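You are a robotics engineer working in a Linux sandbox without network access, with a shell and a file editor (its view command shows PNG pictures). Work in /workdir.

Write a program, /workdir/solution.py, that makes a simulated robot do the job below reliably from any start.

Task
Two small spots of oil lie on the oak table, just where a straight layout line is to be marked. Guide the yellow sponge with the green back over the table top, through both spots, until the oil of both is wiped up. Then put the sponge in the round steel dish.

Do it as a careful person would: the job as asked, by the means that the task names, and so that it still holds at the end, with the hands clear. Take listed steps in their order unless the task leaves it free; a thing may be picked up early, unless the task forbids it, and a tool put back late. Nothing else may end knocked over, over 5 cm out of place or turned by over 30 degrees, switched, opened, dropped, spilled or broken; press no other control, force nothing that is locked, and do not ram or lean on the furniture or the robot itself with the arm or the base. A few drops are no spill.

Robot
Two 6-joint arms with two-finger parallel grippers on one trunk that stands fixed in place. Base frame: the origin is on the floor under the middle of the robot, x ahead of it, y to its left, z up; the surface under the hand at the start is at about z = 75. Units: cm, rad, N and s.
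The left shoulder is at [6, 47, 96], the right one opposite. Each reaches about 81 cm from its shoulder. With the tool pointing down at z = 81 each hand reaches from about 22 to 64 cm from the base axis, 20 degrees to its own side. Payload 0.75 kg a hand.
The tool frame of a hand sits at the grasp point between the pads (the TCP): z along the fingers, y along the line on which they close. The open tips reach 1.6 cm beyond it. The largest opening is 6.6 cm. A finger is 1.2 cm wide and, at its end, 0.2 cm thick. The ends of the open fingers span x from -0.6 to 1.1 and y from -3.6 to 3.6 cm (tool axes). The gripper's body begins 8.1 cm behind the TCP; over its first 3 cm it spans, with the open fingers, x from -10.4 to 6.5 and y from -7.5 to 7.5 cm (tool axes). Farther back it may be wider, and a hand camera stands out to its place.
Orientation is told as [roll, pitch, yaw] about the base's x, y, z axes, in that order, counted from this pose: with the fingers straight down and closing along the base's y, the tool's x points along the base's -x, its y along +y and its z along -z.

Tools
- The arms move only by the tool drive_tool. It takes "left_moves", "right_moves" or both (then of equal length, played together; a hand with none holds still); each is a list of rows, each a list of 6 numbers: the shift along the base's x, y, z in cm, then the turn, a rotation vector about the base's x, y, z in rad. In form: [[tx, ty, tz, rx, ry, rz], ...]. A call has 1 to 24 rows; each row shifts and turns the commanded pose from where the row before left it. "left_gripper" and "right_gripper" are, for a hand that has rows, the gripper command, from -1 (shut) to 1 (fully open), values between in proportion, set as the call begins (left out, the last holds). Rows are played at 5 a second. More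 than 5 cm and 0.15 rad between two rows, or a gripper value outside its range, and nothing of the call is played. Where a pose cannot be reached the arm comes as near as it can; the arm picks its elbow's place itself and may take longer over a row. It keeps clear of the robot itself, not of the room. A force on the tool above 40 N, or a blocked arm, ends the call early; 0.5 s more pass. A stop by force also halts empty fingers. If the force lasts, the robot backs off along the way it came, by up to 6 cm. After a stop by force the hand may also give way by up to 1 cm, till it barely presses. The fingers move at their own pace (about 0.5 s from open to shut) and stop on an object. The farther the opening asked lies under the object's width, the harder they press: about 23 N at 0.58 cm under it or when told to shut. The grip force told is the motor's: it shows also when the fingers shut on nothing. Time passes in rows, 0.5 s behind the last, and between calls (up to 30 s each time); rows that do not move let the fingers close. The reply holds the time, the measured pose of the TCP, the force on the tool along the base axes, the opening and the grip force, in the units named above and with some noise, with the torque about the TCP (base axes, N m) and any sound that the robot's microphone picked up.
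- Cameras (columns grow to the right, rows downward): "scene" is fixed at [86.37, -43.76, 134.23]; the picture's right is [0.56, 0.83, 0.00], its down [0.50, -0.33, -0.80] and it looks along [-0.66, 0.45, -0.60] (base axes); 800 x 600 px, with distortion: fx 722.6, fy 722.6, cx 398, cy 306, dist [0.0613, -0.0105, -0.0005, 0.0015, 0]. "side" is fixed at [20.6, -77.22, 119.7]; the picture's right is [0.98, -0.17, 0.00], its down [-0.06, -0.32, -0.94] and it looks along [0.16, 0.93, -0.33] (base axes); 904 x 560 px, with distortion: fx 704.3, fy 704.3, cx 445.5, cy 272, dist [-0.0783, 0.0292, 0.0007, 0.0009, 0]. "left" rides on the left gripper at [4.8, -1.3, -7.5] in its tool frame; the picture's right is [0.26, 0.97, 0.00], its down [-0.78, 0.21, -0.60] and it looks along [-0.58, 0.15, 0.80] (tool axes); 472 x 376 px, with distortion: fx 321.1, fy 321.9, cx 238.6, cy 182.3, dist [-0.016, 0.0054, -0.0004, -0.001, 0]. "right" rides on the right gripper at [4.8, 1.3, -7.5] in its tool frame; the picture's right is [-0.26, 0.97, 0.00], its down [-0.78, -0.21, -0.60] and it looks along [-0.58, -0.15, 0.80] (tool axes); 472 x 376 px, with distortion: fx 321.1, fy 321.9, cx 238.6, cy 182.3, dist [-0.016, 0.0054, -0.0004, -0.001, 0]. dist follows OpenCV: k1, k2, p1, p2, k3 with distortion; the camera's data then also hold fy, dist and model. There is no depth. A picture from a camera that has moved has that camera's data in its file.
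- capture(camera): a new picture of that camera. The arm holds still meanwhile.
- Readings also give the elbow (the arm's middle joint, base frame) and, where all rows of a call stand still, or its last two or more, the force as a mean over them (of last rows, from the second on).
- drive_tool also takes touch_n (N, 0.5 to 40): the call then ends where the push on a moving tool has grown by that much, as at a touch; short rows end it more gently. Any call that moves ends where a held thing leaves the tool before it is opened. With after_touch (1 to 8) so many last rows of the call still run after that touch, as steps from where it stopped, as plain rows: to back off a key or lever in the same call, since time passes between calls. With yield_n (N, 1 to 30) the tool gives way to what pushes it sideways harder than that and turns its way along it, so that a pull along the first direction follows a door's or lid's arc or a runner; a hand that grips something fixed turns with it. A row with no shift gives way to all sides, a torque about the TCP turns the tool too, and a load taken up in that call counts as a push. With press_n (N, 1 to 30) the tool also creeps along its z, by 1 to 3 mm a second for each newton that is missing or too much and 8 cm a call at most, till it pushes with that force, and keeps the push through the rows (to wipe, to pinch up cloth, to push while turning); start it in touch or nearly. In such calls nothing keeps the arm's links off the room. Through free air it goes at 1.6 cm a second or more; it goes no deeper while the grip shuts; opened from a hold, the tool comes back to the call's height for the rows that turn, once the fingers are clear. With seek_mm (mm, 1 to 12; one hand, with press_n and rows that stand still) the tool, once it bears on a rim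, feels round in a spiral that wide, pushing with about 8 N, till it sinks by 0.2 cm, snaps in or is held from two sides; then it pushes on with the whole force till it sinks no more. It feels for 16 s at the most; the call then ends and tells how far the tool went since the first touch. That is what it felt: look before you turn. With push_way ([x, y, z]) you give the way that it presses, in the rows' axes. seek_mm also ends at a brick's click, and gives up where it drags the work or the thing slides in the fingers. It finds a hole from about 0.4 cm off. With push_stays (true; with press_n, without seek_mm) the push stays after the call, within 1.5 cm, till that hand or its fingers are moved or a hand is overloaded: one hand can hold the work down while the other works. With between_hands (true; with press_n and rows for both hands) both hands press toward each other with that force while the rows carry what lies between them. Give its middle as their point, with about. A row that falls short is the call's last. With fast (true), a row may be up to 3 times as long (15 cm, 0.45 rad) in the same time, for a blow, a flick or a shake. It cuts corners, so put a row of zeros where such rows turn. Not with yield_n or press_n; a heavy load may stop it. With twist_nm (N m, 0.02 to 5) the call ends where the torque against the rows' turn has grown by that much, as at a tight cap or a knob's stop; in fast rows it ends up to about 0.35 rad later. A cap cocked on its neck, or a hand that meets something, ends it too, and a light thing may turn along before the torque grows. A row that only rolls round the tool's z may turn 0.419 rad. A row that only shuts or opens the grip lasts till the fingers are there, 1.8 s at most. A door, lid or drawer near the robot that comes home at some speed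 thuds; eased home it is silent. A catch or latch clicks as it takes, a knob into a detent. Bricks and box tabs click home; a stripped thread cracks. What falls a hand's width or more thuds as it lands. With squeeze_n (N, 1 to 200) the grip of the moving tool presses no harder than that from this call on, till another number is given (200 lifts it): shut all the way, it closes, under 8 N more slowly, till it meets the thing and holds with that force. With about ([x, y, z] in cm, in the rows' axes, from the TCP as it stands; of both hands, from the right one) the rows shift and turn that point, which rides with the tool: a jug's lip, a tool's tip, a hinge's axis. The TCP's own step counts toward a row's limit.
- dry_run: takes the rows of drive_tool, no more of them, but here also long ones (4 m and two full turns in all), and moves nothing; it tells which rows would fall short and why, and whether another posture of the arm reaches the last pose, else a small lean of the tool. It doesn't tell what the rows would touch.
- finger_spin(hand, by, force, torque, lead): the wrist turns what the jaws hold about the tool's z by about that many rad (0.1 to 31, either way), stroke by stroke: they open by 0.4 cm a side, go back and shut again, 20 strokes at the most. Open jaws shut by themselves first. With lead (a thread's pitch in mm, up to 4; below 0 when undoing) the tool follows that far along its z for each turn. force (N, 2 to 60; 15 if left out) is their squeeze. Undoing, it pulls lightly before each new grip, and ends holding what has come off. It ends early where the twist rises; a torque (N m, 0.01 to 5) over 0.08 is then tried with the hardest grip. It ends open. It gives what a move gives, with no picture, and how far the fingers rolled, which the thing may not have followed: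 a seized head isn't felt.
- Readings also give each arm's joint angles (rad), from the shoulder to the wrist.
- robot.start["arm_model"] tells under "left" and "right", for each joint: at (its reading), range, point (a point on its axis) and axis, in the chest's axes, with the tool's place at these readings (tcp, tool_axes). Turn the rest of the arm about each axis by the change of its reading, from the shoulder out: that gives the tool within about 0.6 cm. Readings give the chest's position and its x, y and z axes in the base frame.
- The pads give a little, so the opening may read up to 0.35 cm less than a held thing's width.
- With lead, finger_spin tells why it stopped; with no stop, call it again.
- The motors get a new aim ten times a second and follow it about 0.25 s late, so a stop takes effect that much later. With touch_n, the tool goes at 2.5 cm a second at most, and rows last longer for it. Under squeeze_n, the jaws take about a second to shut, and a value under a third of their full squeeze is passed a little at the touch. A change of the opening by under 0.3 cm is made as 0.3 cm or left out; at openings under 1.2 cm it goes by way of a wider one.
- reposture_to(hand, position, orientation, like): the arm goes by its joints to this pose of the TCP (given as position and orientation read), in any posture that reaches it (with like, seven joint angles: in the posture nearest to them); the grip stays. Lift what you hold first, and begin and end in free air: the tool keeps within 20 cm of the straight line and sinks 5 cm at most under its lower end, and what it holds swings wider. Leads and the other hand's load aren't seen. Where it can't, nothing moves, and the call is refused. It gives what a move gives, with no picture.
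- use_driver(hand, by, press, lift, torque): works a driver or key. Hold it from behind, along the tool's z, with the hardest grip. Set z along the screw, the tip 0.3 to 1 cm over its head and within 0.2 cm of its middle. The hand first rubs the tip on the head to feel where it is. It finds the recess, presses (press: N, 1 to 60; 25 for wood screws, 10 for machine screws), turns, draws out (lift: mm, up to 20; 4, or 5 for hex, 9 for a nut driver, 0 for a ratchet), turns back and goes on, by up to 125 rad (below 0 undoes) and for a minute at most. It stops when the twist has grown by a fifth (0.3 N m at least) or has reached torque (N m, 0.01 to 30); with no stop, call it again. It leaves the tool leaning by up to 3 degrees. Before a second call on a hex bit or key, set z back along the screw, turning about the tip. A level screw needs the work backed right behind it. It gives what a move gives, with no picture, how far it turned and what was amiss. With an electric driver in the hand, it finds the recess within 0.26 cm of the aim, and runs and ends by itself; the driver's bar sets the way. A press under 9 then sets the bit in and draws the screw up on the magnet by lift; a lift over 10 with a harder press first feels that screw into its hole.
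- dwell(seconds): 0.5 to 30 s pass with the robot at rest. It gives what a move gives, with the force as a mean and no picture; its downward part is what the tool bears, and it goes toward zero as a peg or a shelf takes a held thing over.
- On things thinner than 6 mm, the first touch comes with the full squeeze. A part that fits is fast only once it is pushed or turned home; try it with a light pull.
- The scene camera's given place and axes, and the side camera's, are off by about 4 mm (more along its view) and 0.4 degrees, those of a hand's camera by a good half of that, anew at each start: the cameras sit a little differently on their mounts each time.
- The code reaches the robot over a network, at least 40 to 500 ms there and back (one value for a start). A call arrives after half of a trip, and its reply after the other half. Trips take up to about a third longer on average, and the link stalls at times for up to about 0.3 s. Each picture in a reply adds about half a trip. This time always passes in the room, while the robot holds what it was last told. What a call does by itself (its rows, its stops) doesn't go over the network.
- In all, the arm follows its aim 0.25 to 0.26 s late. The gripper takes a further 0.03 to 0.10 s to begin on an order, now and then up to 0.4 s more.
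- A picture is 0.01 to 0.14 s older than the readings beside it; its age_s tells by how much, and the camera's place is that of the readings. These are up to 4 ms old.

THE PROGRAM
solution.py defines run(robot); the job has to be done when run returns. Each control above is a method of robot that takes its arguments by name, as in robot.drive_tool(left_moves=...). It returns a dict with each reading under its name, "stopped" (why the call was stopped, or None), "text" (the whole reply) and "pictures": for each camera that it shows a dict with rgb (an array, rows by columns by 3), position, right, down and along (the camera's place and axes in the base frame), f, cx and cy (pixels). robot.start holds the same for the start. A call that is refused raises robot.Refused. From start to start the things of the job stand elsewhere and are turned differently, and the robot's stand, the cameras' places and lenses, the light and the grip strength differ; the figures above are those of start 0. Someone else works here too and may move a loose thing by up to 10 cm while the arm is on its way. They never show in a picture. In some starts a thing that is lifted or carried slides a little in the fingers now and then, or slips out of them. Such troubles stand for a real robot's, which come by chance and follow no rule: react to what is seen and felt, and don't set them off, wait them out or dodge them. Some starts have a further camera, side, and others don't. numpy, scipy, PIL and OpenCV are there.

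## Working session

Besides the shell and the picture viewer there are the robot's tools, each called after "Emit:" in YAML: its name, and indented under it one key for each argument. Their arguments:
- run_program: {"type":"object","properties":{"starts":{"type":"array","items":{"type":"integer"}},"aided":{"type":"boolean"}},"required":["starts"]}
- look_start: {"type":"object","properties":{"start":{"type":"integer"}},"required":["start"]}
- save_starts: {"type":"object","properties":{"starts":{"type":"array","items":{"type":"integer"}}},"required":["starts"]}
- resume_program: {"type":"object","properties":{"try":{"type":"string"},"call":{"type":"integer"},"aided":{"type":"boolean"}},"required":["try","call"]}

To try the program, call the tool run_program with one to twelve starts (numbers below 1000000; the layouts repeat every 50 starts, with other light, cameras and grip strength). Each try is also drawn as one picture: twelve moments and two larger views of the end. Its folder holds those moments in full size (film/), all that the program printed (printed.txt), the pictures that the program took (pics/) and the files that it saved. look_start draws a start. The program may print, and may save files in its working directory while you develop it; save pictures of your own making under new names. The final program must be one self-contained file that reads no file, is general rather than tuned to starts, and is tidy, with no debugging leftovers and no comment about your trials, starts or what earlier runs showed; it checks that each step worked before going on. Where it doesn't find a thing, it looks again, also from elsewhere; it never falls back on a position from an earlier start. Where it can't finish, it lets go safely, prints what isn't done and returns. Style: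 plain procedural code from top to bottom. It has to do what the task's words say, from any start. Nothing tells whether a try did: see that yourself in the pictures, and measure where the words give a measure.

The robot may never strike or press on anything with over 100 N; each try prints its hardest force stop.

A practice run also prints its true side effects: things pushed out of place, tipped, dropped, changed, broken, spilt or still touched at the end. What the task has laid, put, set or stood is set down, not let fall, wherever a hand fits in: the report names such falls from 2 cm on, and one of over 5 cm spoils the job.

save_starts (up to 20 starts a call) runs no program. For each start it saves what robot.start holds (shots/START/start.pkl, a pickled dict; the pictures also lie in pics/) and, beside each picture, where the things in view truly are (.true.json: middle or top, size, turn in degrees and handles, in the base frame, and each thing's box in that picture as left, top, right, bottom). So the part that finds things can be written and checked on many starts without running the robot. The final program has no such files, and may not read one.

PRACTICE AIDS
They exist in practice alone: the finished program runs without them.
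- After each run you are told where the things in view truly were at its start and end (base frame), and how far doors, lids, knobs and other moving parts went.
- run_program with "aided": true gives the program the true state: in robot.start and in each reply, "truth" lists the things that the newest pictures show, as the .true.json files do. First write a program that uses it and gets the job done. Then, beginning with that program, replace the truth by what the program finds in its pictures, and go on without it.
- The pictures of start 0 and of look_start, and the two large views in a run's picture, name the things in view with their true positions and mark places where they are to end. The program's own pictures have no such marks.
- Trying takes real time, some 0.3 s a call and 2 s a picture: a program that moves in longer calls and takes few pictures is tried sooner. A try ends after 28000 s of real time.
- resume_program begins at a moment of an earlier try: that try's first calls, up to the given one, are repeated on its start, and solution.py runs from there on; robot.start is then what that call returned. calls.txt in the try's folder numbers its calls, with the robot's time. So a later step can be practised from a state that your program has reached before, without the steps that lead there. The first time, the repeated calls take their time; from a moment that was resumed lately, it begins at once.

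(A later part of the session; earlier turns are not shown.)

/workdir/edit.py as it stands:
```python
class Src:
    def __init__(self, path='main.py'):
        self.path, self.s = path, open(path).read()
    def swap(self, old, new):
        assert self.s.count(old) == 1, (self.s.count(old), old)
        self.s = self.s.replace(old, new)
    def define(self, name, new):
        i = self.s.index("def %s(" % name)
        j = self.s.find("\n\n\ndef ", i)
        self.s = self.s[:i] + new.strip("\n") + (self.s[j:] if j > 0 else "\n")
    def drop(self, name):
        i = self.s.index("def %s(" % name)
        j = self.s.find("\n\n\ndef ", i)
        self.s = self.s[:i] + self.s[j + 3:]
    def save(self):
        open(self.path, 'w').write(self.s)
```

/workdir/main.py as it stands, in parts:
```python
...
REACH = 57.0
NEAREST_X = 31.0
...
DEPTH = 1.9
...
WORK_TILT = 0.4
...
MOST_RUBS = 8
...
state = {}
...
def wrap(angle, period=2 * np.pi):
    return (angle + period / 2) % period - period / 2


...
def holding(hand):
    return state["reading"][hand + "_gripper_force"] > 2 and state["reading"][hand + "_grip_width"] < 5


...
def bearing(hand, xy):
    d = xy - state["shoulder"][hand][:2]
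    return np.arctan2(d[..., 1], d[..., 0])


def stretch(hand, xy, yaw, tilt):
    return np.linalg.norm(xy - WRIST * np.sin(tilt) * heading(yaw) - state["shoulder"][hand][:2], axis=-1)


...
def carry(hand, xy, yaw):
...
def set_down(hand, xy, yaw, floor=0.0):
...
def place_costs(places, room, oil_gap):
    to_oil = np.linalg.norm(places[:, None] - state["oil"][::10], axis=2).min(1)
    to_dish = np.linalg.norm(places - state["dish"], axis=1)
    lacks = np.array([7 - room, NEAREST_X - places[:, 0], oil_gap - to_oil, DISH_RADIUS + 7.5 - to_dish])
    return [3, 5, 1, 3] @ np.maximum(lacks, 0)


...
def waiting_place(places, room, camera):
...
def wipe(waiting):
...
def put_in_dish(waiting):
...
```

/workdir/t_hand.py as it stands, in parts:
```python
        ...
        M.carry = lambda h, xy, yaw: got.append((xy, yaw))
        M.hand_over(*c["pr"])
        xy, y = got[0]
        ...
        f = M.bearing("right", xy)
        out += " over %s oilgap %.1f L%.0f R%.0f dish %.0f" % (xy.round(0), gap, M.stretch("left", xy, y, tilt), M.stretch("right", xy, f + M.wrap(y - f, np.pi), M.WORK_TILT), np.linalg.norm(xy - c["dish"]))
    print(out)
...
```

Emit:
run_program:
  starts: [15,23]
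  aided: true

```text
start 15: the program ran to its end; ended at 152 s after 115 calls; force stops 0; side effects: sponge was laid on the spill, not wiped over it; picture: runs/026_start15/film.png
truly, at the start (base frame, cm): sponge middle [44.5, 8.8, 76.6]; parts dish top [52.0, -15.0, 76.4], turned -90.0 degrees; hex key middle [49.5, 19.0, 75.2], turned -86.0 degrees; green practice cube middle [49.3, 29.7, 76.8], turned -88.0 degrees; steel parts dish middle [52.0, -15.0, 77.1], turned -90.0 degrees; blue practice cube middle [49.3, 33.5, 76.8], turned -90.0 degrees; cube tray middle [51.2, 33.5, 75.8], turned -90.0 degrees; black practice cube middle [53.1, 33.5, 76.8], turned -89.0 degrees; red practice cube middle [49.3, 37.3, 76.8], turned -92.0 degrees; yellow practice cube middle [53.1, 37.3, 76.8], turned -91.0 degrees
truly, at the end (base frame, cm): sponge middle [42.4, -28.6, 76.6]; parts dish top [52.0, -15.0, 76.4], turned -90.0 degrees; red practice cube middle [49.3, 37.3, 76.8], turned -92.0 degrees; blue practice cube middle [49.3, 33.5, 76.8], turned -90.0 degrees; thumb screw middle [52.5, 44.8, 76.4], turned -90.0 degrees; green practice cube middle [49.3, 29.7, 76.8], turned -88.0 degrees; yellow practice cube middle [53.1, 37.3, 76.8], turned -91.0 degrees; thumb screw middle [52.5, 48.4, 76.4], turned -90.0 degrees; cube tray middle [51.2, 33.5, 75.8], turned -90.0 degrees; black practice cube middle [53.1, 33.5, 76.8], turned -89.0 degrees; thumb screw middle [52.5, 52.0, 76.4], turned -90.0 degrees; hex key middle [49.5, 19.0, 75.2], turned -86.0 degrees; yellow box stop release knob middle [68.5, 34.7, 87.4], turned to -0.0 degrees (shut 0.0, open 40.0); yellow box stop button middle [68.5, 34.7, 86.2], slid to -0.0 (shut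 0.0, open 0.5); steel parts dish middle [52.0, -15.0, 77.1], turned -90.0 degrees; yellow stop box middle [68.5, 35.4, 82.3], turned -90.0 degrees
truly, parts that move: yellow box stop release knob turns from 0 (shut) to 40 (open) degrees: -0 at the start, -0 to -0 on the way, -0 at the end; yellow box stop button slides from 0 (shut) to 5 (open) mm: -0 at the start, -0 to -0 on the way, -0 at the end
left True
[-0.2 0.0 -1.5/-1.5] [-6.4 0.1 -2.1/-2.1] [-6.8 0.0 2.0/2.0]
right True
[0.2 0.0 -0.6/-1.3] [-3.9 0.0 -2.2/-2.3] SQ5 [-3.8 -0.0 -1.3/-1.3] [-6.4 -0.4 -1.8/-1.9] [-6.9 -0.7 2.0/1.9]
read [ 0.12 -3.25 -0.63] seen [ 0.13 -3.25 -0.64] far 0.85 q [-0.01 -0.    0.  ] [-0. -0. -0.] true [-0.4   0.07 -1.92] j [0.46 0.04 0.08 0.56]
read [ 0.03 -3.32 -0.62] seen [ 0.22 -3.52 -0.57] far 0.66 q [-0.21  0.2  -0.02] [0.4 0.2 0.3] true [-0.4   0.07 -1.92] j [ 0.47 -0.29  0.11  0.9 ]
read [ 0.08 -3.2  -0.61] seen [ 0.45 -3.51 -0.47] far 0.53 q [-0.4   0.29 -0.09] [0.6 0.3 0.5] true [-0.4   0.07 -1.92] j [ 0.49 -0.46  0.15  1.07]
read [ 0.09 -3.13 -0.62] seen [ 0.57 -3.53 -0.41] far 0.37 q [-0.52  0.39 -0.15] [0.8 0.4 0.7] true [-0.4   0.07 -1.92] j [ 0.51 -0.56  0.18  1.17]
read [ 0.14 -3.08 -0.56] seen [ 0.69 -3.54 -0.35] far 0.27 q [-0.6   0.45 -0.18] [0.4 0.8 0.7] true [-0.4   0.07 -1.92] j [ 0.53 -0.62  0.22  1.22]
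read [ 0.29 -2.98 -0.54] seen [ 0.89 -3.53 -0.3 ] far 0.13 q [-0.57  0.56 -0.22] [-0.2  1.7 -0.4] true [-0.3   0.09 -1.83] j [ 0.55 -0.65  0.27  1.26]
read [ 0.34 -2.93 -0.5 ] seen [ 0.97 -3.49 -0.25] far 0.02 q [-0.55  0.58 -0.25] [-0.7  2.  -1.1] true [-0.31  0.18 -1.83] j [ 0.56 -0.68  0.31  1.29]
right False
[0.9 -0.2 -0.3/0.1] [0.5 -0.3 1.8/1.8]

start 23: the program ran to its end; ended at 135 s after 109 calls; force stops 0; side effects: sponge was laid on the spill, not wiped over it; picture: runs/026_start23/film.png
truly, at the start (base frame, cm): sponge middle [42.8, 6.9, 76.6]; parts dish top [52.0, -10.0, 76.4], turned -90.0 degrees; hex key middle [49.5, 24.0, 75.2], turned -86.0 degrees; steel parts dish middle [52.0, -10.0, 77.1], turned -90.0 degrees; green practice cube middle [49.3, 34.7, 76.8], turned -88.0 degrees; blue practice cube middle [49.3, 38.5, 76.8], turned -90.0 degrees; black practice cube middle [53.1, 38.5, 76.8], turned -89.0 degrees; cube tray middle [51.2, 38.5, 75.8], turned -90.0 degrees; red practice cube middle [49.3, 42.3, 76.8], turned -92.0 degrees
truly, at the end (base frame, cm): sponge middle [41.3, -29.0, 76.6]; parts dish top [52.0, -10.0, 76.4], turned -90.0 degrees; turntable power switch middle [30.2, -65.0, 82.3], turned to 0.0 degrees (shut 0.0, open 60.0); red practice cube middle [49.3, 42.3, 76.8], turned -92.0 degrees; blue practice cube middle [49.3, 38.5, 76.8], turned -90.0 degrees; green practice cube middle [49.3, 34.7, 76.8], turned -88.0 degrees; yellow practice cube middle [53.1, 42.3, 76.8], turned -91.0 degrees; cube tray middle [51.2, 38.5, 75.8], turned -90.0 degrees; black practice cube middle [53.1, 38.5, 76.8], turned -89.0 degrees; thumb screw middle [52.5, 49.8, 76.4], turned -90.0 degrees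; thumb screw middle [52.5, 53.4, 76.4], turned -90.0 degrees; thumb screw middle [52.5, 57.0, 76.4], turned -90.0 degrees; hex key middle [49.5, 24.0, 75.2], turned -86.0 degrees; turntable disc middle [44.5, -76.0, 82.2], turned to 0.0 degrees (shut 0.0, open 360.0); yellow box stop release knob middle [68.5, 39.7, 87.4], turned to -0.0 degrees (shut 0.0, open 40.0); yellow box stop button middle [68.5, 39.7, 86.2], slid to -0.0 (shut 0.0, open 0.5)
truly, parts that move: yellow box stop release knob turns from 0 (shut) to 40 (open) degrees: -0 at the start, -0 to -0 on the way, -0 at the end; yellow box stop button slides from 0 (shut) to 5 (open) mm: -0 at the start, -0 to -0 on the way, -0 at the end; turntable power switch turns from 0 (shut) to 60 (open) degrees: 0 at the start, 0 to 0 on the way, 0 at the end; turntable disc turns from 0 (shut) to 360 (open) degrees: 0 at the start, 0 to 0 on the way, 0 at the end
left True
[-0.1 -0.0 -1.3/-1.3] [-6.3 0.1 -1.9/-1.9] [-6.5 0.0 2.0/2.0]
right True
[0.2 0.1 -1.0/-1.6] [-6.0 0.2 -2.6/-2.7] [-6.8 0.2 2.1/2.0]
read [ 0.2  -3.14 -0.59] seen [ 0.21 -3.14 -0.59] far 0.95 q [-0.01 -0.    0.01] [ 0.   0.  -0.1] true [ 0.04 -0.16 -1.72] j [ 0.45  0.48  0.09 -0.01]
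read [-0.15 -3.29 -0.65] seen [-0.23 -3.56 -0.7 ] far 0.51 q [0.06 0.26 0.1 ] [0.8 0.2 0.4] true [ 0.04 -0.16 -1.72] j [0.47 0.02 0.1  0.46]
read [-0.1  -3.33 -0.6 ] seen [-0.08 -3.79 -0.62] far 0.33 q [-0.06  0.45  0.1 ] [1.2 0.  0.6] true [ 0.04 -0.16 -1.72] j [ 0.49 -0.26  0.13  0.74]
read [-0.04 -3.32 -0.6 ] seen [ 0.01 -3.88 -0.57] far 0.16 q [-0.1   0.54  0.06] [ 1.4 -0.1  0.7] true [ 0.04 -0.16 -1.72] j [ 0.51 -0.43  0.16  0.92]
read [ 0.02 -3.27 -0.55] seen [ 0.13 -3.92 -0.51] far -0.04 q [-0.14  0.64  0.06] [1.5 0.1 0.6] true [ 0.04 -0.16 -1.72] j [ 0.53 -0.58  0.2   1.07]
read [-0.02 -3.23 -0.56] seen [ 0.1  -3.92 -0.45] far -0.20 q [-0.17  0.67 -0.01] [1.5 0.2 0.6] true [ 0.04 -0.16 -1.72] j [ 0.55 -0.65  0.24  1.16]
read [ 0.08 -3.11 -0.52] seen [ 0.2  -3.89 -0.5 ] far -0.34 q [-0.12  0.77  0.03] [0.6 1.3 0. ] true [ 0.04 -0.06 -1.62] j [ 0.57 -0.7   0.28  1.21]
right False
[0.2 -0.6 -0.5/-0.3] [-0.2 -0.6 1.2/1.1]
```

```bash
cd /workdir && cat > e.py <<'EOF'
from edit import Src
s = Src()
s.swap("REACH = 57.0\n", "REACH = 57.0\nSTRAIGHT_WRIST = 41.0\n")
s.swap("NEAREST_X = 31.0", "NEAREST_X = 30.0")
s.define("plan_grasp", '''
def plan_grasp(q):
    plans = []
    for hand, tilt in (("right", WORK_TILT), ("right", 0.0), ("left", 0.0), ("left", 0.35), ("left", 0.5), ("right", 0.55)):
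        yaw = bearing(hand, q[:2]) + wrap(q[3] - bearing(hand, q[:2]), np.pi)
        span = stretch(hand, q[:2], yaw, tilt)
        cramped = max(0, NEAREST_X - 2 - q[0], STRAIGHT_WRIST - span) * (tilt > 0)
        plans.append((max(span, REACH) + cramped, hand, yaw, tilt))
    return min(plans, key=lambda plan: plan[0])[1:]
''')
s.swap("return [3, 5, 1, 3] @", "return [3, 5, 3, 3] @")
s.define("hand_over", '''
def hand_over(hand, places, room):
    facing, costs, options = bearing("right", places), place_costs(places, room, 9.0), []
    for skew in (0.0, 0.2, 0.4):
        yaws = bearing(hand, places) - skew
        taking = stretch("right", places, facing + wrap(yaws - facing, np.pi), WORK_TILT)
        far = np.maximum(stretch(hand, places, yaws, state["held"]["tilt"]), taking)
        total = costs + 3 * np.maximum(far - REACH + 1.5, 0) + 2 * np.maximum(STRAIGHT_WRIST + 5 - taking, 0) + 0.2 * far + 3 * skew
        options.append((total.min(), places[total.argmin()], yaws[total.argmin()]))
    _, place, yaw = min(options, key=lambda option: option[0])
    return carry(hand, place, yaw) and set_down(hand, place, yaw)
''')
s.swap("costs = place_costs(places, room, 12) +", "costs = place_costs(places, room, 11) +")
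s.swap('''            if hand == "left":
                hand_over(places, room)
            else:
                waiting = waiting_place(places, room, pic["position"])
                wiped = wiped or wipe(waiting)
                placed = holding(hand) and (wiped or state["rubs"] == MOST_RUBS) and put_in_dish(waiting)
                if holding(hand) and not placed and carry(hand, waiting, bearing(hand, waiting)):
                    set_down(hand, waiting, bearing(hand, waiting))
''', '''            if hand == "right" and tilt > 0:
                waiting = waiting_place(places, room, pic["position"])
                wiped = wiped or wipe(waiting)
                placed = holding(hand) and (wiped or state["rubs"] == MOST_RUBS) and put_in_dish(waiting)
            if holding(hand) and not placed:
                hand_over(hand, places, room)
''')
s.swap('''        if hooked and tips[:, 2].max() < -1.5:
            centred = np.ptp(tips[:, 2]) < 0.8 and np.all(abs(tips[:, :2].mean(0)) < [1.5, 0.45])
            return (untouched, q) if centred else None
        if hooked:
            targets, speed = [(0.05, -DEPTH, 0)], 0.3
''', '''        if hooked and (np.ptp(tips[:, 2]) > 0.6 or np.any(abs(tips[:, :2].mean(0)) > [1.8, 0.28])):
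            break
        if hooked and tips[:, 2].max() < -1.5:
            return untouched, q
        if hooked:
            targets, speed = [(0.05, -DEPTH, 0)], 0.3
''')
s.save()
EOF
python3 e.py && sed -i 's/M.hand_over(\*c\["pr"\])/M.hand_over("left", *c["pr"])/; s/ dish %.0f" % (xy.round(0), gap,/ sk%.1f" % (xy.round(0), gap,/; s/np.linalg.norm(xy - c\["dish"\]))$/M.bearing("left", xy) - y)/' t_hand.py && python3 t_hand.py | sed 's/  */ /g' | paste - - 
```

```text
 0 l t0.00 s49 wait [35. 10.] d64 over [31. 4.] oilgap 4.9 L49 R53 sk0.0	 1 l t0.00 s47 wait [ 42. -29.] d40 over [31. 4.] oilgap 4.5 L49 R53 sk0.0
 2 l t0.00 s42 wait [ 52. -21.] d53 over [32. 6.] oilgap 4.2 L48 R55 sk0.0	 3 l t0.00 s53 wait [ 32. -30.] d31 over [31. 4.] oilgap 4.6 L49 R53 sk0.0
 4 r t0.40 s56 wait [36. 4.] d59	 5 l t0.00 s46 wait [32. 12.] d64 over [32. 5.] oilgap 3.8 L49 R54 sk0.0
 6 l t0.35 s54 wait [34. 3.] d57 over [34. -2.] oilgap 4.4 L50 R50 sk0.0	 7 l t0.35 s53 wait [32. 4.] d57 over [31. -2.] oilgap 3.8 L48 R47 sk0.0
 8 l t0.00 s40 wait [ 31. -26.] d32 over [31. 9.] oilgap 3.6 L45 R55 sk0.4	 9 l t0.00 s50 wait [ 40. -29.] d38 over [31. 4.] oilgap 4.6 L49 R53 sk0.0
10 l t0.00 s45 wait [ 31. -24.] d34 over [31. 9.] oilgap 4.3 L45 R55 sk0.4	11 l t0.00 s47 wait [ 36. -26.] d36 over [31. 6.] oilgap 4.1 L48 R55 sk0.0
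12 l t0.35 s53 wait [ 49. -28.] d46 over [33. 2.] oilgap 4.4 L45 R52 sk0.0	13 l t0.00 s52 wait [ 33. -25.] d35 over [31. 9.] oilgap 4.5 L45 R55 sk0.4
14 l t0.00 s43 wait [ 35. -25.] d36 over [31. 9.] oilgap 3.9 L45 R55 sk0.4	15 l t0.00 s54 wait [31. 4.] d57 over [31. 2.] oilgap 7.2 L51 R51 sk0.0
16 l t0.35 s57 wait [ 32. -34.] d29 over [32. -2.] oilgap 5.4 L49 R48 sk0.0	17 r t0.40 s57 wait [33. 12.] d64
18 l t0.35 s56 wait [ 32. -28.] d32 over [32. 1.] oilgap 3.9 L46 R51 sk0.0	19 l t0.00 s54 wait [ 33. -28.] d33 over [33. 2.] oilgap 4.7 L52 R52 sk0.0
20 l t0.00 s50 wait [ 36. -25.] d37 over [31. 9.] oilgap 4.2 L45 R55 sk0.4	21 r t0.40 s55 wait [32. 9.] d62
22 l t0.00 s43 wait [ 31. -24.] d34 over [31. 9.] oilgap 4.2 L45 R55 sk0.4	23 l t0.00 s55 wait [ 43. -29.] d41 over [31. 3.] oilgap 4.4 L50 R52 sk0.0
24 l t0.00 s47 wait [31. 9.] d62 over [31. 4.] oilgap 4.4 L49 R53 sk0.0	25 l t0.00 s45 wait [ 42. -29.] d40 over [31. 4.] oilgap 4.8 L49 R53 sk0.0
26 l t0.00 s47 wait [ 32. -24.] d34 over [31. 8.] oilgap 3.9 L46 R55 sk0.2	27 l t0.00 s49 wait [ 45. -28.] d44 over [31. 2.] oilgap 6.8 L51 R51 sk0.0
28 l t0.00 s53 wait [ 40. -35.] d36 over [31. 2.] oilgap 6.9 L51 R51 sk0.0	29 r t0.40 s57 wait [33. 10.] d63
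30 r t0.40 s54 wait [31. 5.] d58	31 l t0.00 s47 wait [ 36. -29.] d35 over [33. 2.] oilgap 4.6 L52 R52 sk0.0
32 l t0.00 s56 wait [ 32. -27.] d32 over [34. 3.] oilgap 4.4 L52 R54 sk0.0	33 l t0.00 s51 wait [ 38. -29.] d37 over [31. 5.] oilgap 4.9 L49 R54 sk0.0
34 l t0.00 s43 wait [35. 10.] d64 over [31. 4.] oilgap 4.5 L49 R53 sk0.0	35 l t0.00 s47 wait [ 32. -26.] d33 over [31. 9.] oilgap 4.6 L45 R55 sk0.4
36 r t0.40 s56 wait [ 31. -29.] d30	37 r t0.40 s55 wait [31. 9.] d62
38 l t0.00 s40 wait [ 40. -28.] d39 over [31. 6.] oilgap 4.0 L48 R55 sk0.0	39 r t0.40 s57 wait [33. 8.] d62
```

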